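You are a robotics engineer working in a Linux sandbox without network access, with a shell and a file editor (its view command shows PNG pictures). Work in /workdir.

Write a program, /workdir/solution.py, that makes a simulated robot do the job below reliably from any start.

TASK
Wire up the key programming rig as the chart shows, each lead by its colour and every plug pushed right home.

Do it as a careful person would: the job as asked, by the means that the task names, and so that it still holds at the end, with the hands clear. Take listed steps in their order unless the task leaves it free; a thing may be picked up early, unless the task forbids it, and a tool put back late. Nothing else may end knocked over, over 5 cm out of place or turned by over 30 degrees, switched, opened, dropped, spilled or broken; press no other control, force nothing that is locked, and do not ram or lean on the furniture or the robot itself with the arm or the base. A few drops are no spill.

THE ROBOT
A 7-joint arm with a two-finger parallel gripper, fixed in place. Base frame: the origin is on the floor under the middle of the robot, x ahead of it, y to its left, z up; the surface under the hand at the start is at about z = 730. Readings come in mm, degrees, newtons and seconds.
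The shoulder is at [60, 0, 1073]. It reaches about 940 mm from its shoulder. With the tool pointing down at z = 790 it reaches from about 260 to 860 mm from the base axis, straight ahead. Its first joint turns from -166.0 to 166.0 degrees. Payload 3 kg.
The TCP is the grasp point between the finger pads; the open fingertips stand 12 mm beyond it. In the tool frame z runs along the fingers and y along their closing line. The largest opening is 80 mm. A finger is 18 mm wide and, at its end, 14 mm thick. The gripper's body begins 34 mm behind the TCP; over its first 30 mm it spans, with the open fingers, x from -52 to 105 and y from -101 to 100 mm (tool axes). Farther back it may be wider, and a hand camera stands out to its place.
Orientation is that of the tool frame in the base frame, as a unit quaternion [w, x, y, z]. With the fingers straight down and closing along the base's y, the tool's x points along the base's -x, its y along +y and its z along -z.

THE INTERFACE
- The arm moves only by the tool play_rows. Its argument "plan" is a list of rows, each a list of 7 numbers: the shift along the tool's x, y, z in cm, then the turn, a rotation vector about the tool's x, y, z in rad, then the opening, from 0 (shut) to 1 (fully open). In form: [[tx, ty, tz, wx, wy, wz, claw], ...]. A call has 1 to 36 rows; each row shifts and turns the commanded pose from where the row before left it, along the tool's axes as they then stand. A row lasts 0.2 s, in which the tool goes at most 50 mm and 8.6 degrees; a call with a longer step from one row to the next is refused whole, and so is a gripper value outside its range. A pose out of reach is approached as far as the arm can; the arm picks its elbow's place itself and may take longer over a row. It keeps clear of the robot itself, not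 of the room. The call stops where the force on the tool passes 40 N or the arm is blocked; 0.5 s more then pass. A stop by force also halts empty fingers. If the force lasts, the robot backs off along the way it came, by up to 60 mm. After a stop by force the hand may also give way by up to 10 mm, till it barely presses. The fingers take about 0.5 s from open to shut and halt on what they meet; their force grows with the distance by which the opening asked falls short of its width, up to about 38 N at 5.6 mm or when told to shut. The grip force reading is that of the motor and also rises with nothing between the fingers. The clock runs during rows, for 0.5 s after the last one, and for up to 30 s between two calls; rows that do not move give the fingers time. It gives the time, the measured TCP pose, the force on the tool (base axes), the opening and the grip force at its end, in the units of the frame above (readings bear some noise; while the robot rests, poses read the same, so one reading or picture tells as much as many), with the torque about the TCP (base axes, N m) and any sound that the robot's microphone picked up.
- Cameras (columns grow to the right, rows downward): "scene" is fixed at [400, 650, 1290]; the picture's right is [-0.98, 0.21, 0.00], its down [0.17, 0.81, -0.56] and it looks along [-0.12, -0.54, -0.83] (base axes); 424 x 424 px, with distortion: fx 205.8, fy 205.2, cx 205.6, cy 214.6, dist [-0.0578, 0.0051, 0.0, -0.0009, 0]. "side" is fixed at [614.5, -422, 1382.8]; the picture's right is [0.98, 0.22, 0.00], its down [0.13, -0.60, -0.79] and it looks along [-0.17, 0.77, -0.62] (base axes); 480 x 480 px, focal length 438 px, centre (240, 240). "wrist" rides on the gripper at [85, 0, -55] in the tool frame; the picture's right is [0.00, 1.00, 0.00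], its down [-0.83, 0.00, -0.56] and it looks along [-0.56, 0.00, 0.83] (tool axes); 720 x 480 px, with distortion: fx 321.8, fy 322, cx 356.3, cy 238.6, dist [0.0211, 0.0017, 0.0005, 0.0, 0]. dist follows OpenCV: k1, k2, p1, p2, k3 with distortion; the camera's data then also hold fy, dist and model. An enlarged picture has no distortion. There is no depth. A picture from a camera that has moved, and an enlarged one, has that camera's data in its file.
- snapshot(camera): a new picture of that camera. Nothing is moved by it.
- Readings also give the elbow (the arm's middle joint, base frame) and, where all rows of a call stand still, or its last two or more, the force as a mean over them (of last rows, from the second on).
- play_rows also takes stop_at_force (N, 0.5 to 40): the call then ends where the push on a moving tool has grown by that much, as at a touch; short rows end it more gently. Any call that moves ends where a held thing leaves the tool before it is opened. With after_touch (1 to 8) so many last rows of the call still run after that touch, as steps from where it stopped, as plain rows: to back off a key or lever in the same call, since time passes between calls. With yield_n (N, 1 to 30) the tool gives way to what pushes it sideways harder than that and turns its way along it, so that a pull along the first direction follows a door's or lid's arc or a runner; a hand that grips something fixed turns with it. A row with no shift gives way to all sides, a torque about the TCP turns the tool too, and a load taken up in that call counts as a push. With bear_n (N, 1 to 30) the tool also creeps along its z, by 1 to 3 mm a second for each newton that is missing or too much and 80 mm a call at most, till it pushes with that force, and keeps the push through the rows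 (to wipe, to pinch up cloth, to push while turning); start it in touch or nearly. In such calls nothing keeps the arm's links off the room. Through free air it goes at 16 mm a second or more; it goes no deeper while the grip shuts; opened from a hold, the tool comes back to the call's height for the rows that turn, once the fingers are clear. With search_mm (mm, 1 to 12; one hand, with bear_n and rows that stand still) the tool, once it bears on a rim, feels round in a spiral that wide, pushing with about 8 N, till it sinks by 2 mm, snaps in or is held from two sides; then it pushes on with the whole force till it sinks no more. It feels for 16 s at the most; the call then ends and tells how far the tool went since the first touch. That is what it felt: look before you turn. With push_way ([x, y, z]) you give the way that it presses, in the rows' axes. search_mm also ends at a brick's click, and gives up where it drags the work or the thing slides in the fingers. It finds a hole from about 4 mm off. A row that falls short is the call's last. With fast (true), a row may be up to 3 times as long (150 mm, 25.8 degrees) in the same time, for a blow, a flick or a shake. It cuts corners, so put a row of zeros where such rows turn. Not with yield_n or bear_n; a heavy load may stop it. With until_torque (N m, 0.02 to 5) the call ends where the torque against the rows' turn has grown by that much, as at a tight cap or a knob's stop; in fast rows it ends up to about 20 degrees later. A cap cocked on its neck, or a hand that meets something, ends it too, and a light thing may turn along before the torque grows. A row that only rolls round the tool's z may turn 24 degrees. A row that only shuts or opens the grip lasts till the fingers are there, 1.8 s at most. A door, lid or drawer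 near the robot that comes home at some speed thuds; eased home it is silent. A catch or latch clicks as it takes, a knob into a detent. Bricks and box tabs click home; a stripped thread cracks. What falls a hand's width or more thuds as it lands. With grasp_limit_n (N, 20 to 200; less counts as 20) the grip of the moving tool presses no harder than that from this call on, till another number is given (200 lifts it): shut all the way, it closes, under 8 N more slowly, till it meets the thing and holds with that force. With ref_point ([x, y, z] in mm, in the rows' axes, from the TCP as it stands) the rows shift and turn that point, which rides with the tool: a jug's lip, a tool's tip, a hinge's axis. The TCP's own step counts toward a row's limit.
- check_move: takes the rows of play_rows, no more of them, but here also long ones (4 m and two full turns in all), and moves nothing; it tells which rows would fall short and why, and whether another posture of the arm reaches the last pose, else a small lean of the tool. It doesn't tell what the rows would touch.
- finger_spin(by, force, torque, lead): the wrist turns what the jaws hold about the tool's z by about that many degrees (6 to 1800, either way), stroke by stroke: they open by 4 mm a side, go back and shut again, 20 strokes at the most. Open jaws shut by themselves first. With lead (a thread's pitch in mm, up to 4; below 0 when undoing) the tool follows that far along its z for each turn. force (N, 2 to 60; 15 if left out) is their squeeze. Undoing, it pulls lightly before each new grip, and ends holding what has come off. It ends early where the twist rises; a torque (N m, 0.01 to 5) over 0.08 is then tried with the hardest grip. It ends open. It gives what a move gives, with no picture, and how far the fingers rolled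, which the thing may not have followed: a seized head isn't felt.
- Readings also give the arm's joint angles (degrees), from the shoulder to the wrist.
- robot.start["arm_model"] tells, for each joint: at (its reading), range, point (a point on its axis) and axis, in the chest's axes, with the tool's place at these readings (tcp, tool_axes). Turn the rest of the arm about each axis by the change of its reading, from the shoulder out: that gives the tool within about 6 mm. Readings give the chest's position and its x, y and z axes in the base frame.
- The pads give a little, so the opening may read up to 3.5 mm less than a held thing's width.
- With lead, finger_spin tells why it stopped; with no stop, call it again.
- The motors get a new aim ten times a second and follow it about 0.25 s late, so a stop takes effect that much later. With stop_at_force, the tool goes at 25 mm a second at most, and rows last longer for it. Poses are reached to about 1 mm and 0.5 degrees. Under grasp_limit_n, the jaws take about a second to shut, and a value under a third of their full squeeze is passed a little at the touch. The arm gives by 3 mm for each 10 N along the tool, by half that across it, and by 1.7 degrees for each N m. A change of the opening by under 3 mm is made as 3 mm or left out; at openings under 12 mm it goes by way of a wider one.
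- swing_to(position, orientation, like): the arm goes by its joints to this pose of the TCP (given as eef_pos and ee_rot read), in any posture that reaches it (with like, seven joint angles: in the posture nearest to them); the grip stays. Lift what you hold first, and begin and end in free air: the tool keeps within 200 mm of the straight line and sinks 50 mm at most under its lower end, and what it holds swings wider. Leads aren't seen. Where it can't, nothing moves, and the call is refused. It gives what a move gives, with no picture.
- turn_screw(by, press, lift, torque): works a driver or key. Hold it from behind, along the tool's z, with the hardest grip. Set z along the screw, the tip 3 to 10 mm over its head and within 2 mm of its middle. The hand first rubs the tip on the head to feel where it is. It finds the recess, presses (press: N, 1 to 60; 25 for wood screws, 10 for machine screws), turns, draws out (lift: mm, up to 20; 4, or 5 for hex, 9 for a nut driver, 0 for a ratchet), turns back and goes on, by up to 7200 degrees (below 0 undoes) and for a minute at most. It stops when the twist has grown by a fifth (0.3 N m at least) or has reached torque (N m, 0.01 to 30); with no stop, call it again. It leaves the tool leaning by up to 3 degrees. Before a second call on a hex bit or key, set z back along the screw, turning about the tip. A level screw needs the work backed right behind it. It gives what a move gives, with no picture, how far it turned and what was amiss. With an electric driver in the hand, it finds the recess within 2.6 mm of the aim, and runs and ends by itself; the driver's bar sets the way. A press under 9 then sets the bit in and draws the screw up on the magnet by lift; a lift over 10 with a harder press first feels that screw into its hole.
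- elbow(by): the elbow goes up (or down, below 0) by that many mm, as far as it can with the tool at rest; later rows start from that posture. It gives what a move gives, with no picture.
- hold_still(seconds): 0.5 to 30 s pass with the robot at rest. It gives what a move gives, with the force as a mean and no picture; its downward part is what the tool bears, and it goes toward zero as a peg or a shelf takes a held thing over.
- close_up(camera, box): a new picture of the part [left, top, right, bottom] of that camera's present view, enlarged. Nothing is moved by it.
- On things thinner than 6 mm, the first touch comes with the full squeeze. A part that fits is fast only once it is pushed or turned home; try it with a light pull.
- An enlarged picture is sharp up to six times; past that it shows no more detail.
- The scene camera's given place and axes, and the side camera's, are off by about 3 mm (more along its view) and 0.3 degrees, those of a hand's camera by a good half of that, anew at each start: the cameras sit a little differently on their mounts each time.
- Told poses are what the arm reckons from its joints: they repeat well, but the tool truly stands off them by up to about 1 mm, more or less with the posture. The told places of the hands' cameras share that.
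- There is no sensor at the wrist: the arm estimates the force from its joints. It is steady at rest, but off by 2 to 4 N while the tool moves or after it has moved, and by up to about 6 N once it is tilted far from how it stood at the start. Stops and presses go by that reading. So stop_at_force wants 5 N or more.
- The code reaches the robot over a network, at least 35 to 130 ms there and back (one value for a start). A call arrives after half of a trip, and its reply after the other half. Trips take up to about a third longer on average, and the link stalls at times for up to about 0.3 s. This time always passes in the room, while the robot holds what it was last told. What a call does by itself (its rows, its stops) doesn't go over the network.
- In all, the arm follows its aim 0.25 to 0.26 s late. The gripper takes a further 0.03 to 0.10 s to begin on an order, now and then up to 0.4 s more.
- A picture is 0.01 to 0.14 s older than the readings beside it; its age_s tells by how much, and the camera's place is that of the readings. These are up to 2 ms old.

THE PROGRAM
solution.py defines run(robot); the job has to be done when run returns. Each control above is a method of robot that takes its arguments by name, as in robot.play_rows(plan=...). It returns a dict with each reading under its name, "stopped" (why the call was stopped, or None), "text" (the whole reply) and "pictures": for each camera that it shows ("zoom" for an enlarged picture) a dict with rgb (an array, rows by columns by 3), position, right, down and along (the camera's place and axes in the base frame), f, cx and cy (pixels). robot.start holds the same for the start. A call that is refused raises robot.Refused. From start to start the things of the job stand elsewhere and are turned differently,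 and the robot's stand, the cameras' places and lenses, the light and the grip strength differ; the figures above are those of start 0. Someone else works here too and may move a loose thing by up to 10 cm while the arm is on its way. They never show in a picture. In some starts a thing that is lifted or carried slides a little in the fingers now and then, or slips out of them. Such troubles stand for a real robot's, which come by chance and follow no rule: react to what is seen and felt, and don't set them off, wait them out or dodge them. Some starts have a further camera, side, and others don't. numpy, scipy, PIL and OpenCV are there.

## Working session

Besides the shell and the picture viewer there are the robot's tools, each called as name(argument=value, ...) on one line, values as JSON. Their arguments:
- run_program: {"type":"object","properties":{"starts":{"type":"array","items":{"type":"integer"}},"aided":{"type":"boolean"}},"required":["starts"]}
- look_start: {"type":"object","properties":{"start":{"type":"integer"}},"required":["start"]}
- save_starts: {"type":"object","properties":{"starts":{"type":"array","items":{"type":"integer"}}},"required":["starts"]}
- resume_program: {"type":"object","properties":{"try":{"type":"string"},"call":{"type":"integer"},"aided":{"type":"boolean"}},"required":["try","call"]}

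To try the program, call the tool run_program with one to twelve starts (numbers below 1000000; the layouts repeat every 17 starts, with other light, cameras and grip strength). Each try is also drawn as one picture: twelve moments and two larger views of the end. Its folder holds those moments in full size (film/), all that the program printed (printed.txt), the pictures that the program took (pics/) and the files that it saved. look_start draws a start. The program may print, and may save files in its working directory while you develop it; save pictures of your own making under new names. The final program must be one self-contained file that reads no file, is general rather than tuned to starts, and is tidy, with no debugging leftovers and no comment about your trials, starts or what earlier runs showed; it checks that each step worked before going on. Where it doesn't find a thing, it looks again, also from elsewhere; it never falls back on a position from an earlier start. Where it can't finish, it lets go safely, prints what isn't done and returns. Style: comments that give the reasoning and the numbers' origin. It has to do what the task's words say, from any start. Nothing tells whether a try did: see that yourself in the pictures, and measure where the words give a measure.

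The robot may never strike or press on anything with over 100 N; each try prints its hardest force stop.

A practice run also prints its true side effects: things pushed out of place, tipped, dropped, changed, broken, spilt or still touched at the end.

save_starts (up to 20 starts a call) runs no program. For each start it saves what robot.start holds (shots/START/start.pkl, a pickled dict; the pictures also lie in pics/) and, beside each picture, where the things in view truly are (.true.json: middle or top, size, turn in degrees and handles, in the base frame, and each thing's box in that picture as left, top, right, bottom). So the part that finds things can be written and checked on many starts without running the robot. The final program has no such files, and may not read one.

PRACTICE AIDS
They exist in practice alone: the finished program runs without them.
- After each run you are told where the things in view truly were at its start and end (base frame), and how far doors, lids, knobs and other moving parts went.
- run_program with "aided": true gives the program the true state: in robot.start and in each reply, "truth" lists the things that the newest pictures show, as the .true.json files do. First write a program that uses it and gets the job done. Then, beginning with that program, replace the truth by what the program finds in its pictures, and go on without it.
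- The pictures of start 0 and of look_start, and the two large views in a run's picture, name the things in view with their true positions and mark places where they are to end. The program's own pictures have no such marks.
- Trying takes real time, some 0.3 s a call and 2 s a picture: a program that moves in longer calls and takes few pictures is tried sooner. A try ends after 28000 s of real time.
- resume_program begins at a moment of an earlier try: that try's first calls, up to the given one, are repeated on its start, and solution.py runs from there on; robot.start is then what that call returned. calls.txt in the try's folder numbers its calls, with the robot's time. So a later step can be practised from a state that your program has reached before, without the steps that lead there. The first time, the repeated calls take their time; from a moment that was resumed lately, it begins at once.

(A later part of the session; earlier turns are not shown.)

View /workdir/v/b.png

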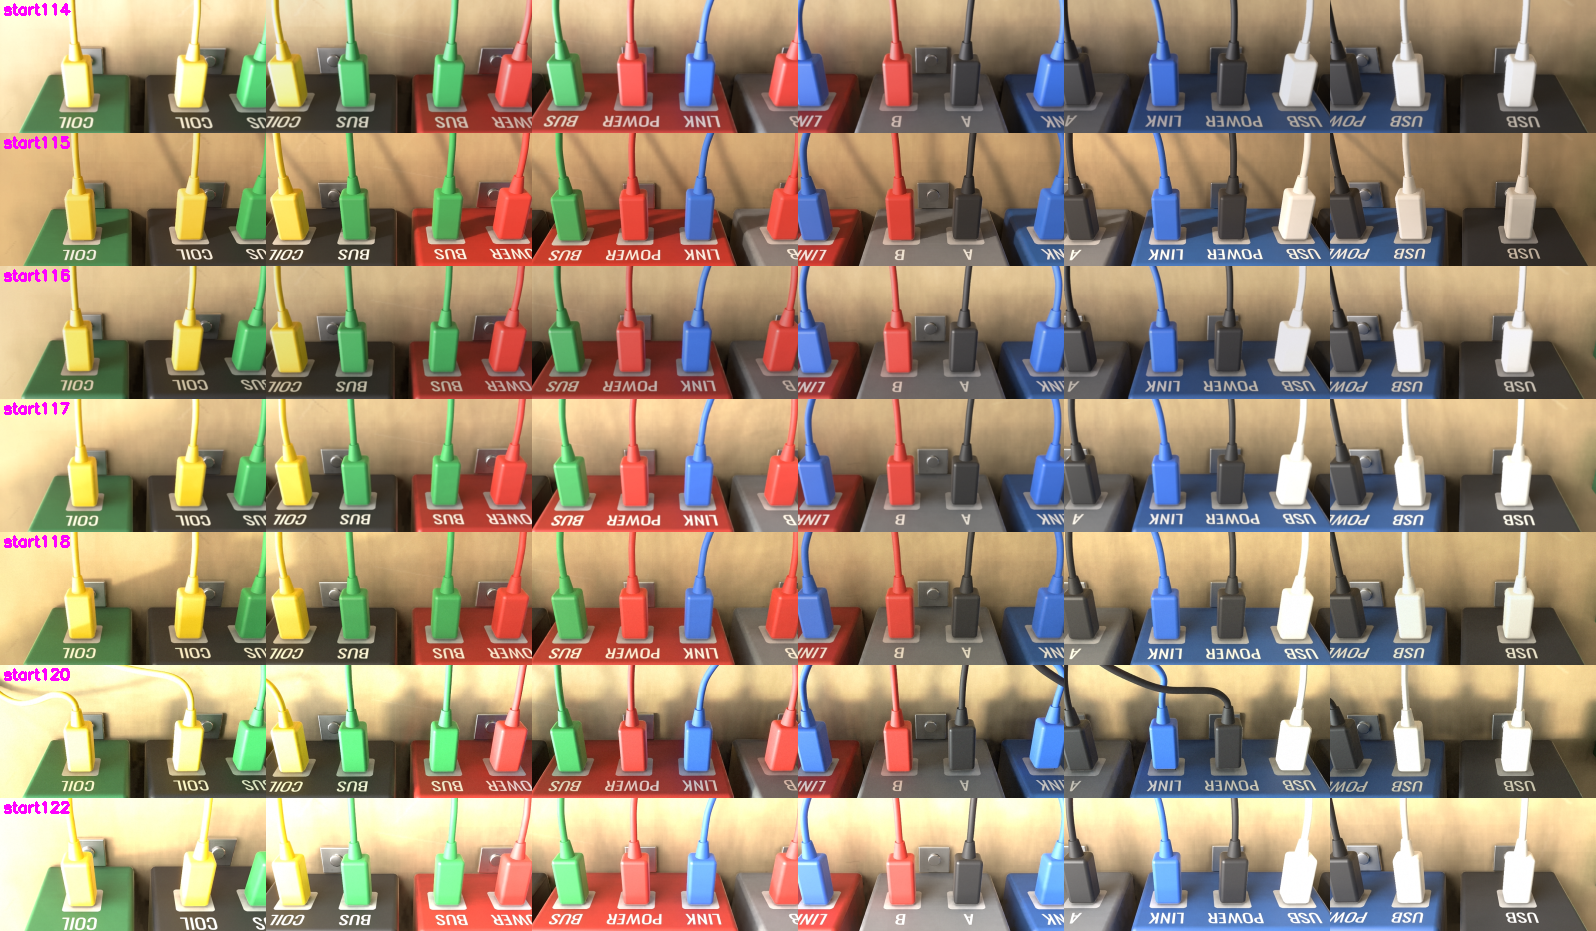

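```bash
cd /workdir && md5sum solution.py final_v1.py && wc -l src/*.py solution.py && cat mk.sh && cat src/e_job.py
```

```text
921f6346f57bff7058e68a76905aa613  solution.py
921f6346f57bff7058e68a76905aa613  final_v1.py
   290 src/a_base.py
   130 src/b_rig.py
    45 src/bb_chart.py
   270 src/c_plug.py
    99 src/d_plan.py
   654 src/e_job.py
  1449 solution.py
  2937 total
#!/bin/bash
# dev build; with "final", the DEV lines are left out
cd /workdir
if [ "$1" = final ]; then cat src/*.py | grep -v '# DEV' > solution.py; else cat src/*.py dev.py $1 > solution.py; fi
python3 -m py_compile solution.py


# What stands in the hand's way, as (u from, u to, d to, h to) in the rig's frame: its cases and their bolts.
FIXTURES = [(-35, 595, 0, 83)] + [(u - 12, u + 12, 24, 9) for u in (0, 112, 231, 351, 473, 565)]
# The fingertips pass 15 mm over the cases, and over any cord, with the TCP at this height.
TRAVEL = 110
# A lead is 350 mm from plug to plug: its far plug stays put within this distance, and hangs free from this height.
SLACK, HANG = 270, 390
# A wired lead hangs out over the table this far from the rig.
WIRED_OUT = 170
# These leads have flat tips, which go in only with the plug lying flat.
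FLAT = ("white", "blue")
# A lead is given up after this many steps with it went wrong.
PATIENCE = 12


class Held:
    """A plug that the hand holds: its middle in the tool frame, and the tool's pitch that holds it level."""

    def __init__(self, colour, offset, pitch, opening):
        self.colour, self.offset, self.pitch, self.opening = colour, offset, pitch, opening
        # The pads give by 1 mm: a plug reads 16.2 mm, 14.2 mm on its side and 21 mm from edge to edge.
        self.on_side = opening < 15.2
        self.fits = opening < 17.8 and not (self.on_side and colour in FLAT)

    def pose(self, middle, yaw):
        return middle - tool_axes(yaw, self.pitch) @ self.offset, yaw, self.pitch


class Job:
    def __init__(self, robot):
        self.robot, self.arm = robot, Arm(robot)
        self.rig = self.wiring = self.last_place = self.scene = self.held = None
        self.seated, self.faults = set(), []
        # Plugs at which a grasp failed, and how often each lead has given trouble.
        self.snags, self.troubles = [], dict.fromkeys(TIPS, 0)
        # The least pitch at which each lead's plugs are taken; 10 degrees keep the gripper's body off the cases.
        self.pitches = dict.fromkeys(TIPS, 10)

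    # Looking

    def travel(self, pose):
        """Goes to a pose with an empty hand, by a way that is high enough for cases and cords."""
        floor = self.rig.origin[2] + TRAVEL
        raised = [(np.r_[place[:2], floor], yaw, pitch) for place, yaw, pitch in (self.arm.pose, pose)
                  if place[2] < floor - 1]
        if not self.arm.fly(*raised, pose) and self.arm.state["stopped"]:
            rep(self.arm, "caught")  # DEV
            raise Trouble("the empty hand was stopped on its way")

    def pitch_for(self, place, yaw, least=10):
        """The least pitch with which the arm reaches `place`, or 26 degrees, at which the camera meets the table.

        The wrist is 207 mm up the tool and 88 mm nearer the shoulder, and reaches 700 mm.
        """
        for pitch in range(least, 27):
            wrist = place - 207 * tool_axes(yaw, pitch)[:, 2] - 88 * heading(bearing(place))
            if np.linalg.norm(wrist - SHOULDER) < 690:
                break
        return pitch

    def find_rig(self):
        """Finds the rig roughly from afar, then exactly from three views of its sockets."""
        arm = self.arm
        views = [View(pic) for pic in self.robot.start["pictures"].values()]
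        # If the first pictures mislead, the hand camera looks round the robot from 300 mm over the table.
        for way in (None, 0, 45, 90, -45, -90):
            if way is not None:
                arm.fly((np.r_[SHOULDER[:2], TABLE + 300] + 450 * heading(way), way, 0))
                views.append(arm.look())
            rig = guess_rig(views)[0]
            arm.fly((rig.point(282, 170, 300), rig.yaw, 0))
            views.append(arm.look())
            rig, score = guess_rig(views[-1:])
            log("guess", rig.origin, rig.yaw, score)  # DEV
            if score < 0.2:
                continue
            arm.grip(80)
            fronts, calibrated = [], False
            for u in (100, 282, 465):
                arm.fly((rig.point(u, 120, 170), rig.yaw, 5))
                calibrated = calibrated or calibrate(arm)
                fronts.append(arm.look())
            self.rig = rig = fit_rig(fronts, rig)
            if rig:
                # The table goes on for 270 mm beyond the last socket, but the arm's reach may end sooner.
                self.last_place = max(u for u in range(400, 720, 5)
                                      if u == 400 or self.pitch_for(rig.point(u, ASIDE_OUT, 18), rig.yaw) <= 22)
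                log("rig", rig.origin, rig.yaw, calibrated, arm.mount_error, "last", self.last_place)  # DEV
                return
            arm.rise(130)
        raise Trouble("the rig was not found")

    def find_wiring(self):
        """Reads the chart, which leans behind the rig with lines 7.5 mm wide."""
        for (pitch, zoom), u in product(((35, 1.5), (40, 1.2)), (282, 200, 364)):
            chart = self.rig.point(u, -200, 80)
            # At this pitch the chart shows clear of the fingers.
            self.travel((self.rig.point(u, 90, 260), self.rig.yaw, pitch))
            view = self.arm.look(chart, zoom)
            dump("chart", view, self.arm, rig=vars(self.rig))  # DEV
            self.wiring = read_chart(view, self.rig, 7.5 * view.K[0, 0] / np.linalg.norm(chart - view.o))
            if self.wiring:
                return
        raise Trouble("the chart could not be read")

    def look_down(self, point, yaw, height, zoom=1, aside=0):
        """The table as seen from straight over `point`, or from `aside` of there, with the TCP at `height`.

        At a pitch of -20 degrees the camera is 61 mm behind the TCP and the fingers are out of the way.
        """
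        place = np.r_[point[:2], self.rig.origin[2] + height] + 61 * heading(yaw) + aside * heading(yaw + 90)
        pitch = self.pitch_for(place, yaw, -20)
        self.travel((place - 61 * (pitch + 20) / 30 * heading(yaw), yaw, pitch))
        ground = Ground(self.arm.look(point, zoom), self.rig)
        dump("near" if zoom > 1 else "over", ground.view, self.arm, rig=vars(self.rig))  # DEV
        return ground

    def survey(self, places=(60, 300, 540)):
        self.arm.claw = 0.5
        places = sorted(places, reverse=bool(self.rig.local(self.arm.aim)[0] > 300))
        self.scene = Scene([self.look_down(self.rig.point(u, 180, 0), self.rig.yaw, 250) for u in places])
        self.arm.straighten()

    def open_sockets(self, colour):
        return [socket for socket in self.wiring[colour] if socket not in self.seated]

    def loose_plugs(self, colour):
        """The plugs of a lead that lie on the table. A seated one shows as if it lay right at the rig."""
        plugs = [plug for plug in self.scene.plugs[colour] if self.rig.local(plug.middle)[1] > 25 or all(
            abs(self.rig.local(plug.middle)[0] - SOCKETS[k]) > 45 for k in self.seated & set(self.wiring[colour]))]
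        return plugs[:len(self.open_sockets(colour))]

    def wired_near(self, u, margin):
        """The leads that are wired and hang out over the table within `margin` of a place along the rig."""
        return [colour for colour, (left, right) in self.wiring.items()
                if not self.open_sockets(colour) and SOCKETS[left] - margin < u < SOCKETS[right] + margin]

    # Picking

    def obstacles(self, ground, point, plug=None):
        """For each cell near `point`, the room up to the next solid thing and whether a wired cord hangs over it."""
        wired = np.zeros(ground.seen.shape, bool)
        for colour in self.wired_near(self.rig.local(point)[0], 80):
            # Glare and blurred edges give lines of a false colour, but thinner ones than a cord.
            wired |= ndimage.binary_opening(ground.maps[colour] > 0.5, np.ones((3, 3))) & (Ground.U > BOXES)
        return ground.room(plug), wired

    def headroom(self, place, yaw, pitch, opening):
        """The least gap between the hand and the rig with its seated plugs."""
        body = [[x, y, -34] for x in (-32, -16, 0, 16, 32) for y in range(-102, 103, 12)]
        camera = [[x, y, -34] for x in (60, 75, 89) for y in (-20, 0, 20)]
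        tips = [[x, s * (opening / 2 + y), 12] for x in (-9, 9) for y in (0, 7, 14) for s in (-1, 1)]
        u, d, h = self.rig.local(place + np.array(body + camera + tips) @ tool_axes(yaw, pitch).T).T
        boxes = FIXTURES + [(SOCKETS[k] - 9, SOCKETS[k] + 9, 46, 50) for k in self.seated]
        return min(np.max([left - u, u - right, d - out, h - top], 0).min() for left, right, out, top in boxes)

    def judge(self, ground, obstacles, point, yaw, pitch, opening, lowest):
        """What speaks against setting the fingers down about `point`: (cost, pose, opening).

        The fingertips go to `lowest` over the table; for a plug, 2 mm higher where a cord lies under them.
        """
        room, wired = obstacles
        feet = np.array([[x, s * (opening / 2 + y), 0] for x in range(-9, 10, 2) for y in range(0, 17, 2) for s in (-1, 1)])
        under = ground.cell(point + feet @ spin("z", yaw).T)
        cords, lean = ground.busy[under].mean(), np.radians(pitch)
        height = lowest + 2 * (cords > 0.03 and lowest > 2) + 12 * np.cos(lean) + 9 * np.sin(lean)
        pose = np.r_[point[:2], self.rig.origin[2] + height] - 8 * np.sin(lean) * heading(yaw), yaw, pitch
        cost = 20 * cords + 5 * max(0, 2.5 - room[under].min()) + 5 * max(0, 4 - self.headroom(*pose, opening))
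        # A wired cord that gets between the fingers hooks on a pad. It hangs 40 mm high, so it shows 5 mm too far out.
        between = np.array(list(product(range(-16, 17, 2), np.arange(-1, 1.01, 0.05) * (opening / 2 + 19), [0])))
        cost += 400 * wired[ground.cell(point + between @ spin("z", yaw).T)].mean()
        # The last joint turns the hand up to 160 degrees from the way the arm points.
        return cost + 3 * max(0, abs(wrap(yaw - bearing(point))) - 145), pose, opening

    def best_grasp(self, ground, plug, pitch):
        """The best grasp of a plug. The pads turn and centre it, so the hand need not be quite in line."""
        obstacles, options = self.obstacles(ground, plug.middle, plug), []
        for twist, slide, (play, aside) in product((0, -10, 10, -20, 20, -30, 30), (0, -3, 3, -6),
                                                   ((10, 0), (6, 0), (7, -2), (7, 2))):
            opening = 2 * BODY[1] / np.cos(np.radians(twist)) + 18 * np.tan(np.radians(abs(twist))) + play
            point = plug.middle + spin("z", plug.yaw) @ [slide - 2.5, aside, 0]
            cost, *grasp = self.judge(ground, obstacles, point, plug.yaw + twist, pitch, opening, 3.5)
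            options.append((cost + abs(twist) / 10 + abs(slide) / 3 + (play < 10) + abs(aside) / 2, *grasp))
        return min(options, key=lambda option: option[0])

    def take(self, pose, opening):
        """Sets the open fingers down gently and shuts them. False if they are stopped on the way."""
        arm = self.arm
        place, yaw, pitch = pose
        arm.claw = round(opening / 80, 2)
        clear = self.headroom(place + 45 * UP, yaw, pitch, opening) > 8
        if not arm.fly(*[(place + h * UP, yaw, pitch) for h in (95, 90, 45)[:2 + clear]], step=30):
            rep(arm, "short")  # DEV
            return False
        if not arm.move(pose, step=5, stop_at_force=10):
            rep(arm, "blocked")  # DEV
            if np.linalg.norm(arm.place - place) > 3:
                return False
            arm.rise(0.7)
        rep(arm, "down")  # DEV
        arm.grip(0)
        return True

    def look_closely(self, plug):
        """A close view of a plug, and the plug as it lies now."""
        self.arm.claw = 0.5
        yaw, grounds = bearing(plug.middle) + np.clip(wrap(plug.yaw - bearing(plug.middle)), -130, 130), []
        # Glare can wash out a plug's colour; from 70 mm aside the view differs by 20 degrees.
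        for aside in (0, 70, -70):
            grounds.append(self.look_down(plug.middle, yaw, TRAVEL, 2, aside))
            near = plug.near(grounds[-1].plugs(plug.colour), 20)
            if near:
                return grounds[-1], near[0]
        outlined = fit_lying([ground.view for ground in grounds], plug)
        if outlined is None:
            raise Trouble(f"the {plug.colour} plug is no longer where it was")
        return grounds[0], outlined

    def pick(self, plug, pitch):
        """Takes a plug from the table by its sides."""
        arm, colour = self.arm, plug.colour
        ground, plug = self.look_closely(plug)
        cost, pose, opening = self.best_grasp(ground, plug, max(pitch, self.pitch_for(plug.middle + 10 * UP, plug.yaw)))
        log("pick", colour, self.rig.local(plug.middle), wrap(plug.yaw - self.rig.yaw), plug.score, "cost", cost, "twist", pose[1] - plug.yaw, "open", opening, "pitch", pose[2])  # DEV
        # The more trouble a lead has given, the tighter a grasp is worth trying.
        if cost > 14 + 3 * max(0, self.troubles[colour] - 2) or plug.near(self.snags, 6):
            self.tug(colour, plug)
            raise Trouble(f"the {colour} plug had to be pulled into the open")
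        # With a cord caught beside it, a plug reads about 19 mm.
        if not (self.take(pose, opening) and 13 < arm.state["opening"] < 22.5) or 17.8 < arm.state["opening"] < 20.2:
            self.snags.append(plug)
            rep(arm, "snag")  # DEV
            raise Trouble(f"the fingers did not get hold of the {colour} plug")
        offset = (plug.middle - arm.place) @ arm.axes * [1, 0, 1]
        view = arm.look(arm.place + arm.axes @ offset, 4)
        dump("h0", view, arm, held=dict(offset=offset, pitch=pose[2], colour=colour), table=ground.table, rig=vars(self.rig))  # DEV
        shares = colour_shares(view, ground.table, plug.middle, spin("z", pose[1]))
        # Glare and shade blur white, yellow and black, so only the other colours count.
        hues = {"red", "green", "blue"}
        if (colour in hues and shares[colour] < 0.2) or any(shares[name] > 0.6 for name in hues - {colour}):
            raise Trouble(f"what the fingers found is not the {colour} plug")
        self.held = Held(colour, offset, pose[2], arm.state["opening"])
        self.draw_out(plug, TIPS[colour] + 8)

    def draw_out(self, plug, length):
        """Draws a plug that may lie under a wired cord backward along the table, or it would hook that cord."""
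        u, d, _ = self.rig.local(plug.middle + (BODY[0] + TIPS[plug.colour]) * heading(plug.yaw))
        if d < WIRED_OUT and self.wired_near(u, 10):
            place, yaw, pitch = self.arm.pose
            log("  back out")  # DEV
            self.haul((place + 2 * UP - length * heading(plug.yaw), yaw, pitch), step=8, stop_at_force=12)
< truncated lines 269-400 >
..._go()
        # A wired cord that has hooked on a pad is taut before the hand is 250 mm up. It comes off when
        # it is slack and the finger moves away from it, which is tried in several ways.
        u, d, _ = rig.local(arm.aim)
        yaw = arm.pose[1]
        for opening, aside in ((60, 0), (80, 20), (80, -20), (0, 30), (0, -30), (80, 0)):
            arm.grip(opening)
            low, high = (rig.point(u, max(d, 60), h) + aside * heading(yaw + 90) for h in (TRAVEL, 250))
            pitch = self.pitch_for(low, yaw)
            free = arm.move((high, yaw, pitch), stop_at_force=10) or not arm.state["stopped"]
            rep(arm, f"free {free}")  # DEV
            if free:
                return
            arm.move((low, yaw, pitch), step=15)

    # Plugging in

    def measure_hold(self, stations):
        """Looks how the plug sits in the fingers, since it may have slid, with its middle at each station."""
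        arm, held, views = self.arm, self.held, []
        for station in stations:
            self.haul(held.pose(station, self.rig.yaw), step=15)
            view = arm.look(arm.place + arm.axes @ held.offset, 4)
            dump("hand", view, arm, held=dict(vars(held)), rig=vars(self.rig))  # DEV
            view.o, view.M = CAMERA_PLACE + arm.mount_error, views[0].M if views else view.M @ arm.axes
            views.append(view)
        body = BODY[[0, 2, 1]] if held.on_side else BODY
        offset, axes, share = fit_held(views, held.offset, tool_axes(0, held.pitch).T, body)
        pitch = np.degrees(np.arctan2(axes[2, 0], -axes[0, 0]))
        log("held", held.offset, held.pitch, "->", offset, pitch, "share", share)  # DEV
        if share < 0.4:
            raise Trouble(f"the {held.colour} plug does not sit properly in the fingers")
        held.offset, held.pitch = offset, pitch

    def press(self, pose, depth, length):
        """Pushes the held plug along `pose(ahead)` until it bears firmly. True if it snapped home on the way."""
        arm = self.arm
        rest, ahead, snapped = arm.force, depth() + 9, False
        for _ in range(25):
            # Plugs take up to 25 N. The snap comes up to 2 mm before the end, so one more step follows it.
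            enough = 22 if snapped else 30
            moved = arm.move(pose(ahead), step=2)
            snapped = snapped or "snap" in arm.heard
            force = (rest - arm.force) @ self.rig.into
            log("  push", ahead, "depth", depth(), "F", force, "side", self.rig.local(arm.force - rest + self.rig.origin)[[0, 2]], arm.heard, arm.state["stopped"])  # DEV
            # A plug that bears 15 N before it has gone in by 4 mm has missed the hole.
            if not (moved and self.holds()) or force > enough or (force > 15 and depth() < 4) or depth() > length + 12:
                break
            # The arm is a spring of up to 3.6 N a millimetre, so this step can't take the force much over 30 N.
            ahead += np.clip((30 - force) / 3.6, 1.2, 7)
        arm.move(pose(depth() + 0.5), step=4)
        return snapped

    def push(self, hole, aside):
        """One try at the socket, aimed `aside` (along, up) from its middle. True if the plug snapped home."""
        arm, rig, held = self.arm, self.rig, self.held
        length = TIPS[held.colour]
        target = hole + aside[0] * rig.along + aside[1] * UP
        tip = held.offset + (length + BODY[0]) * tool_axes(0, held.pitch)[0]
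        error = np.zeros(3)

        def pose(depth):
            return held.pose(target - error + (depth - length - BODY[0]) * rig.into, rig.yaw)

        def depth():
            return (arm.place + arm.axes @ tip - target) @ rig.into

        self.haul(pose(-14), step=12)
        # The joints' friction leaves the hand up to 1.5 mm off its aim; take that out on the way in.
        for gap in (-8, -3):
            arm.move(pose(gap), step=3)
            miss = arm.place + arm.axes @ tip - target
            error += 0.7 * (miss - (miss @ rig.into) * rig.into)
        snapped = self.holds() and self.press(pose, depth, length)
        if not snapped:
            self.haul(pose(-14), step=4)
        return snapped

    def plug_in(self, socket):
        arm, rig = self.arm, self.rig
        for tries in (((0, 0),), ((0, 0), (0, 1.5), (0, -1.5), (1.5, 0), (-1.5, 0))):
            self.measure_hold([rig.point(SOCKETS[socket], 72, h) for h in (85, SOCKET_HEIGHT)])
            hole = rig.point(SOCKETS[socket], 0, SOCKET_HEIGHT)
            home = self.held.pose(hole - HOME * rig.into, rig.yaw)
            if self.headroom(*home, 17) < 2 or self.held.pitch > 32:
                # A stiff cord can hold a plug's tip 12 degrees off the table; the next grasp makes up for that.
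                self.pitches[self.held.colour] = 22 if self.held.pitch < 10 else 10
                raise Trouble(f"the {self.held.colour} plug sits too far askew in the fingers")
            view = arm.look(hole, 5)
            dump("socket", view, arm, socket=socket, rig=vars(rig))  # DEV
            seen = fit_socket(view, rig, socket)
            log("socket", socket, None if seen is None else rig.local(seen) - rig.local(hole))  # DEV
            hole = (hole if seen is None else seen) - 0.4 * UP
            if any(self.push(hole, aside) for aside in tries):
                self.seated.add(socket)
                self.let_go()
                return
        raise Trouble(f"the {self.held.colour} plug does not go into socket {socket + 1}")

    # The leads

    def bring(self, plug, socket, place, other=None, landing=None):
        """Puts a plug into `socket`, or with none lays it down at `place` along the rig."""
        rig = self.rig
        goal = rig.point(place, ASIDE_OUT, BODY[2]) if socket is None else rig.point(place, 15, SOCKET_HEIGHT)
        self.pick(plug, self.pitch_for(goal + 10 * UP, rig.yaw, self.pitches[plug.colour]))
        if not self.held.fits:
            self.turn_over()
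            raise Trouble(f"the {plug.colour} plug had to be turned over")
        self.carry(goal if socket is None else goal - 57 * rig.into, other, landing)
        if socket is None:
            self.lay_down(goal, rig.yaw)
        else:
            self.plug_in(socket)

    def choose_ends(self, colour, plugs, goals):
        """Which of a lead's plugs goes first (0 is the left one), and where to let the other down.

        The cord drags the other plug until it is about 100 mm to the side of the first. If that
        way is long or leads through other leads, the lead is lifted instead; else the place is None.
        """
        along = [self.rig.local(plug.middle)[0] for plug in plugs]
        things = [self.scene.span(name, self.loose_plugs(name)) for name in TIPS
                  if name != colour and self.loose_plugs(name)]
        things += [(SOCKETS[k] - 8, SOCKETS[k] + 8) for k in self.seated] + [(-200, BOXES), (self.last_place + 30, 900)]
        first = int(np.mean(goals) > np.mean(along))
        start = along[1 - first]
        end = np.clip(start, goals[first] - 100, goals[first] + 100)
        short = np.linalg.norm(plugs[1 - first].middle - self.rig.point(goals[first], 72, BODY[2])) < SLACK
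        if short and (abs(end - start) < 30 or not any(overlap(sorted((start, end)), span, 10) for span in things)):
            return first, None
        # A plug that is let down lies at least 62 mm from the first, with its tip turned away from it.
        # The cord swings out 65 mm to the other side, and would twist the plug if it met the boxes there.
        options = []
        for (first, side), offset in product(((0, 1), (1, -1)), (62, 75, 90, 105, 120)):
            landing = goals[first] + side * offset
            stretch = sorted((landing - side * 30, landing + side * (22 + 0.8 * TIPS[colour])))
            twists = 100 * (goals[first] - side * 65 < BOXES)
            options.append((sum(overlap(stretch, span, 8) for span in things) + twists + offset / 20, first, landing))
        return min(options)[1:]

    def move_lead(self, colour, place):
        """Wires a loose lead, or sets it aside at `place`."""
        rig = self.rig
        plugs = sorted(self.loose_plugs(colour), key=lambda plug: rig.local(plug.middle)[0])
        # The cord bends counterclockwise from the left plug. If it doesn't, the plugs lie crossed and would make a loop.
        if self.scene.turning(plugs[0]) < -120 and self.scene.turning(plugs[1]) > 120:
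            plugs.reverse()
        sockets = self.wiring[colour] if place is None else (None, None)
        goals = SOCKETS[list(sockets)] if place is None else np.array([place - ASIDE_HALF, place + ASIDE_HALF])
        first, landing = self.choose_ends(colour, plugs, goals)
        log("ends", colour, "first", first, "goal", goals[first], "landing", landing)  # DEV
        second = 1 - first
        self.bring(plugs[first], sockets[first], goals[first], plugs[second].middle, landing)
        self.survey([np.clip(goals[first] + (80 if second else -80), 60, 540)])
        laid = rig.point(goals[first], ASIDE_OUT, BODY[2])
        rest = [plug for plug in self.loose_plugs(colour) if place is None or np.linalg.norm(plug.middle - laid) > 15]
        if rest:
            self.bring(max(rest, key=lambda plug: np.linalg.norm(plug.middle - laid)), sockets[second], goals[second])

    def next_step(self, colours):
        """What to do next, from a fresh look at the table: (colour, place to set it aside or None)."""
        self.survey()
        plugs = {colour: self.loose_plugs(colour) for colour in colours}
        # A lead that is half wired or has a plug missing comes first, unless it keeps giving trouble.
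        odd = [colour for colour in colours if len(plugs[colour]) < 2]
        loose = {colour: self.scene.span(colour, plugs[colour]) for colour in colours if colour not in odd}
        if odd and (not loose or min(self.troubles[colour] for colour in odd) < 4):
            return min(odd, key=self.troubles.get), None
        zones = {colour: SOCKETS[list(pair)] for colour, pair in self.wiring.items()}
        _, steps = plan(loose, zones, np.arange(10.0, self.last_place - ASIDE_HALF, 5))
        log("plan", loose, _, steps)  # DEV
        return steps[0]

    def do_step(self, colour, place):
        plugs, sockets = self.loose_plugs(colour), self.open_sockets(colour)
        if len(plugs) < len(sockets):
            self.survey((0, 180, 400, 580))
            if len(self.loose_plugs(colour)) < len(sockets):
                self.tug(colour, None)
                raise Trouble(f"a {colour} plug was not in sight")
        elif len(sockets) == 1:
            self.bring(plugs[0], sockets[0], SOCKETS[sockets[0]])
        else:
            self.move_lead(colour, place)

    def inspect(self):
        """Looks at every seated plug, since a cord may have pulled on it. Returns those that stand out."""
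        rig, faults = self.rig, []
        self.arm.claw = 1.0
        for group in np.array_split(np.arange(len(SOCKETS)), 6):
            u = SOCKETS[group].mean()
            self.travel((rig.point(u, 30, 150), rig.yaw, self.pitch_for(rig.point(u, 30, 150), rig.yaw, -5)))
            view = self.arm.look(rig.point(u, 25, SOCKET_HEIGHT), 2.5)
            dump("end", view, self.arm, rig=vars(rig), group=group)  # DEV
            for colour, socket in product(self.wiring, group):
                if socket in self.seated & set(self.wiring[colour]):
                    out = fit_seated(view, rig, socket, colour)
                    if out is None or out > 1.8:
                        faults.append((colour, socket, out))
        return faults

    def press_again(self, colour, socket, out):
        """Grips a plug that stands `out` in its socket (None: doubtful) and pushes it home."""
        arm, rig = self.arm, self.rig
        middle = rig.point(SOCKETS[socket], HOME + (out or 0), SOCKET_HEIGHT)
        pitch = self.pitch_for(middle + 10 * UP, rig.yaw)
        held = Held(colour, np.array([-3.0, 0, 9.5]), pitch, 16.2)
        self.travel(held.pose(middle + 95 * UP, rig.yaw))
        if not self.take(held.pose(middle, rig.yaw), 27):
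            raise Trouble(f"the fingers did not get to the {colour} plug in socket {socket + 1}")
        if arm.state["opening"] < 13:
            self.seated.remove(socket)
            raise Trouble(f"the {colour} plug has come out of socket {socket + 1}")
        held.opening, self.held, start = arm.state["opening"], held, arm.place
        length = TIPS[colour]
        self.press(lambda depth: (start + (depth - length) * rig.into, rig.yaw, pitch),
                   lambda: length + (arm.place - start) @ rig.into, length)
        self.let_go()

    def work(self):
        """Does step after step, each from a fresh look, until all is wired or the rest keeps failing."""
        self.find_rig()
        self.find_wiring()
        assert self.wiring == {'white': (0, 1), 'black': (2, 4), 'blue': (3, 6), 'red': (5, 7), 'green': (8, 9), 'yellow': (10, 11)}, self.wiring  # DEV
        for _ in range(60):
            assert sum(self.troubles.values()) < 24  # DEV
            colours = [colour for colour in self.wiring if self.open_sockets(colour) and self.troubles[colour] < PATIENCE]
            blamed = list(self.wiring)
            try:
                if colours:
                    colour, place = self.next_step(colours)
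                    blamed = [colour]
                    save(self)  # DEV
                    self.do_step(colour, place)
                    continue
                self.faults = self.inspect()
                faults = [fault for fault in self.faults if self.troubles[fault[0]] < PATIENCE]
                if not faults:
                    return
                blamed = [faults[0][0]]
                self.troubles[blamed[0]] += PATIENCE / 4
                self.press_again(*faults[0])
            # A fit raises ValueError where a picture shows nothing to fit.
            except (Trouble, ValueError, self.robot.Refused) as trouble:
                print(trouble)
                log("TROUBLE", trouble)  # DEV
                for colour in blamed:
                    self.troubles[colour] += 1
                self.get_clear()

    def finish(self):
        """Says what is not done, and takes the empty hand away from the rig."""
        for colour in self.wiring or ():
            for socket in self.open_sockets(colour):
                print(f"not done: socket {socket + 1} from the left lacks its {colour} plug")
        for colour, socket, _ in self.faults:
            print(f"not done: the {colour} plug in socket {socket + 1} from the left does not look right home")
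        if self.rig:
            self.get_clear()
        log("END", sorted(self.seated), self.troubles, self.faults)  # DEV


def run(robot):
    job = Job(robot)
    try:
        job.work()
    except (Trouble, ValueError, robot.Refused) as trouble:
        print(f"not done: {trouble}")
    finally:
        job.finish()
```

```bash
cd /workdir && sed -n 262,405p src/e_job.py; cat dev.py
```

```text
        arm, rig, held = self.arm, self.rig, self.held
        ends = [rig.point(SOCKETS[k], HOME, SOCKET_HEIGHT) for k in self.seated & set(self.wiring[held.colour])]
        ends = ends or [plug.middle for plug in self.loose_plugs(held.colour)]
        other = max(ends, key=lambda end: np.linalg.norm(end - arm.place))
        side = 1 if (arm.place - other) @ rig.along > 0 else -1
        spot = self.scene.free_spot(held.colour, rig.point(rig.local(other)[0] + 130 * side, 200, 0), self.last_place)
        yaw = np.degrees(np.arctan2(*(spot - other)[1::-1])) + 90 * side
        place, old_yaw, pitch = arm.pose
        self.haul((place + 55 * UP, old_yaw, pitch), held.pose(other - 45 * rig.into + 160 * UP, rig.yaw),
                  held.pose(other + 260 * UP, rig.yaw), step=8, stop_at_force=9)
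        rep(arm, "top")  # DEV
        self.haul(((other + spot) / 2 + 160 * UP, yaw, pitch), (spot + (35 - BODY[2]) * UP, yaw, pitch),
                  step=12, lean=30 * side)
        rep(arm, "leaning")  # DEV
        self.let_go(30 * side)
        arm.rise(100, step=20)
        arm.straighten()

    def tug(self, colour, plug):
        """Pulls a lead by its cord, to bring a plug that is hemmed in, or not in sight (None), into the open."""
        arm, rig = self.arm, self.rig
        if plug is None:
            cord = self.scene.points[self.scene.lead(colour) & (Ground.D > 60)]
            if len(cord) < 50:
                raise Trouble(f"the {colour} lead is not in sight")
            target = cord[np.linalg.norm(cord - cord.mean(0), axis=1).argmin()]
        else:
            target = plug.middle - 32 * heading(plug.yaw)
        ground = self.look_down(target, rig.yaw, TRAVEL + 30, 1.5)
        obstacles, options = self.obstacles(ground, target), []
        for point, way in zip(*ground.cords(colour)):
            yaw = bearing(point) + wrap(2 * (way - bearing(point))) / 2
            cost, *grasp = self.judge(ground, obstacles, point, yaw, self.pitch_for(point + 10 * UP, yaw, 4), 18, 0.5)
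            cost += np.linalg.norm((point - target)[:2]) / 12 + 6 * len(Plug(colour, point, yaw, 0).near(self.snags, 10))
            options.append((cost, point, *grasp))
        cost, point, pose, opening = min(options, key=lambda option: option[0], default=(np.inf, None, None, None))
        if cost > 25 + 2 * self.troubles[colour]:
            raise Trouble(f"there is no room for the fingers at the {colour} lead")
        log("tug", colour, rig.local(point), wrap(pose[1] - rig.yaw), "cost", cost, "from target", np.linalg.norm((point - target)[:2]))  # DEV
        if not (self.take(pose, opening) and 1.5 < arm.state["opening"] < 11):
            self.snags.append(Plug(colour, point, pose[1], 0))
            rep(arm, "snag")  # DEV
            raise Trouble(f"the fingers did not get hold of the {colour} cord")
        rep(arm, "cord")  # DEV
        # The cord is stiff enough for the plug to follow the hand, also as it turns toward the rig.
        start = point if plug is None else plug.middle
        self.held = Held(colour, (start - arm.place) @ arm.axes, pose[2], arm.state["opening"])
        turn = 0
        if plug is not None:
            self.draw_out(plug, TIPS[colour] + 30)
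            turn = np.clip(wrap(rig.yaw - plug.yaw), -55, 55)
        self.lay_down(self.scene.free_spot(colour, start, self.last_place), pose[1] + turn)

    # Carrying

    def holds(self):
        return abs(self.arm.state["opening"] - self.held.opening) < 2.5 and self.arm.state["opening"] > 1

    def haul(self, *poses, step=30, **options):
        reached = self.arm.fly(*poses, step=step, **options)
        if not self.holds():
            rep(self.arm, "slip")  # DEV
            raise Trouble(f"the {self.held.colour} lead slipped out of the fingers")
        if not reached:
            rep(self.arm, "haul")  # DEV
            raise Trouble(f"the way with the {self.held.colour} lead is blocked")

    def carry(self, goal, other=None, landing=None):
        """Brings the held plug's middle to 85 mm over the table at `goal`, pointing at the rig.

        With a `landing` the whole lead is lifted, and its other plug, which lies at `other`, is
        let down at that place along the rig. It hangs 65 mm behind the hand.
        """
        rig = self.rig
        place, yaw, pitch = self.arm.pose
        u, d, _ = rig.local(place)
        goal_u, goal_d, _ = rig.local(goal)
        end = self.held.pose(rig.point(goal_u, goal_d, 85), rig.yaw)
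        # A lead that is caught on another must not be torn: the move ends at a pull of 12 N.
        if landing is None:
            self.haul((place + 25 * UP, yaw, pitch), (rig.point(u, max(d, 70), 95), yaw, pitch), end, stop_at_force=12)
            return

        def aloft(u, d, h):
            return rig.point(u, d, h), rig.yaw, self.pitch_for(rig.point(u, d, h), rig.yaw)

        other_u, other_d, _ = rig.local(other)
        self.haul((place + 25 * UP, yaw, pitch), aloft((u + other_u) / 2, max(d, 110), 200),
                  aloft(np.clip(other_u, 0, self.last_place - 40), np.clip(other_d, 110, 160), HANG), stop_at_force=12)
        # The other plug comes to lie 80 mm farther out than the hand: beyond the wired cords, where there are any.
        out = WIRED_OUT - 45 if self.wired_near(landing, 60) else 70
        self.haul(aloft(landing, out, HANG), step=25)
        self.robot.hold_still(seconds=2)
        self.haul(aloft(landing, out, 320), aloft((landing + goal_u) / 2, out + 80, 200), end, step=15)

    def let_go(self, lean=0):
        """Opens just enough to pass a neighbouring plug, and lifts the hand off."""
        self.held = None
        self.arm.grip(np.clip(self.arm.state["opening"] + 10, 18, 80))
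        self.arm.rise(max(0, TRAVEL - self.rig.local(self.arm.aim)[2]), step=20, lean=lean)

    def lay_down(self, spot, yaw):
        """Lays the held plug on the table at `spot`, with the hand turned to `yaw`."""
        place, old_yaw, pitch = self.arm.pose
        goal = self.held.pose(spot + 1.5 * UP, yaw)
        if np.linalg.norm((goal[0] - place)[:2]) > 5:
            # On the way the hand's body, 34 mm up the fingers, passes over the cases and the wired cords.
            height = self.rig.origin[2] + 65
            self.haul((np.r_[place[:2], max(place[2], height)], old_yaw, pitch), (np.r_[goal[0][:2], height], *goal[1:]),
                      step=15, stop_at_force=12)
        self.arm.move((goal[0] + 15 * UP, *goal[1:]), step=15)
        self.arm.move(goal, step=4, stop_at_force=8)
        self.let_go()

    def get_clear(self):
        """Ends a step that went wrong: lays down what is still held, where there is room, and frees the hand."""
        arm, rig = self.arm, self.rig
        try:
            if self.held and self.holds():
                self.lay_down(self.scene.free_spot(self.held.colour, arm.place, self.last_place), rig.yaw)
        except (Trouble, self.robot.Refused) as trouble:
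            print(trouble)
        self.let_go()
        # A wired cord that has hooked on a pad is taut before the hand is 250 mm up. It comes off when
        # it is slack and the finger moves away from it, which is tried in several ways.
        u, d, _ = rig.local(arm.aim)
        yaw = arm.pose[1]
        for opening, aside in ((60, 0), (80, 20), (80, -20), (0, 30), (0, -30), (80, 0)):
            arm.grip(opening)
            low, high = (rig.point(u, max(d, 60), h) + aside * heading(yaw + 90) for h in (TRAVEL, 250))
            pitch = self.pitch_for(low, yaw)
            free = arm.move((high, yaw, pitch), stop_at_force=10) or not arm.state["stopped"]
            rep(arm, f"free {free}")  # DEV
            if free:
                return
            arm.move((low, yaw, pitch), step=15)

    # Plugging in

    def measure_hold(self, stations):
        """Looks how the plug sits in the fingers, since it may have slid, with its middle at each station."""
        arm, held, views = self.arm, self.held, []
        for station in stations:
            self.haul(held.pose(station, self.rig.yaw), step=15)


import pickle as _pk, time as _tm
_log=open('log.txt','a'); _n=[0]; _t0=_tm.time()
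def _f(x):
    if isinstance(x,(float,np.floating)): return round(float(x),2)
    if isinstance(x,np.ndarray): return np.round(x,1)
    if isinstance(x,dict): return {k:_f(v) for k,v in x.items()}
    if isinstance(x,(list,tuple)): return [_f(v) for v in x]
    return x
def log(*a):
    print(*[_f(x) for x in a],file=_log,flush=True)
np.set_printoptions(suppress=True,linewidth=200)
def dump(tag,view,arm,**k):
    _n[0]+=1; log(f'   [{_n[0]:03d}_{tag}] t',arm.state['time'],'real',round(_tm.time()-_t0))
    _pk.dump(dict(v=dict(view.__dict__),pos=arm.place,R=arm.axes,mount=arm.mount_error,state={a:b for a,b in arm.state.items() if a!='pictures'},**k),open(f'{_n[0]:03d}_{tag}.pkl','wb'))
def extra(s):
    return [l for l in s['text'].split('\n') if l.split(':')[0] not in ('time','eef_pos','ee_rot','force','torque','opening','grip_force','joint angles','elbow','chest position','chest axes','mean force') and not l.startswith('joints allow')]
def rep(arm,tag=''):
    s=arm.state
    log('  ',tag,'e',np.round(arm.place-arm.aim,1),'F',s['force'],'o',s['opening'],s['grip_force'],'j',[round(j) for j in s['joint angles']],extra(s))
def truth(job,tag):
    s=job.robot.snapshot(camera='scene'); dump('scene',View(s['pictures']['scene']),job.arm)
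    for t in s.get('truth',[]):
        if t['name']==job.held.colour+' plug': log('  truth',tag,job.rig.local(np.array(t['centre'])),t.get('tilt'),t.get('foot_top_z'),'hand',job.rig.local(job.arm.place))
def save(job):
    log('   state t',job.arm.state['time'],'seated',sorted(job.seated))
```

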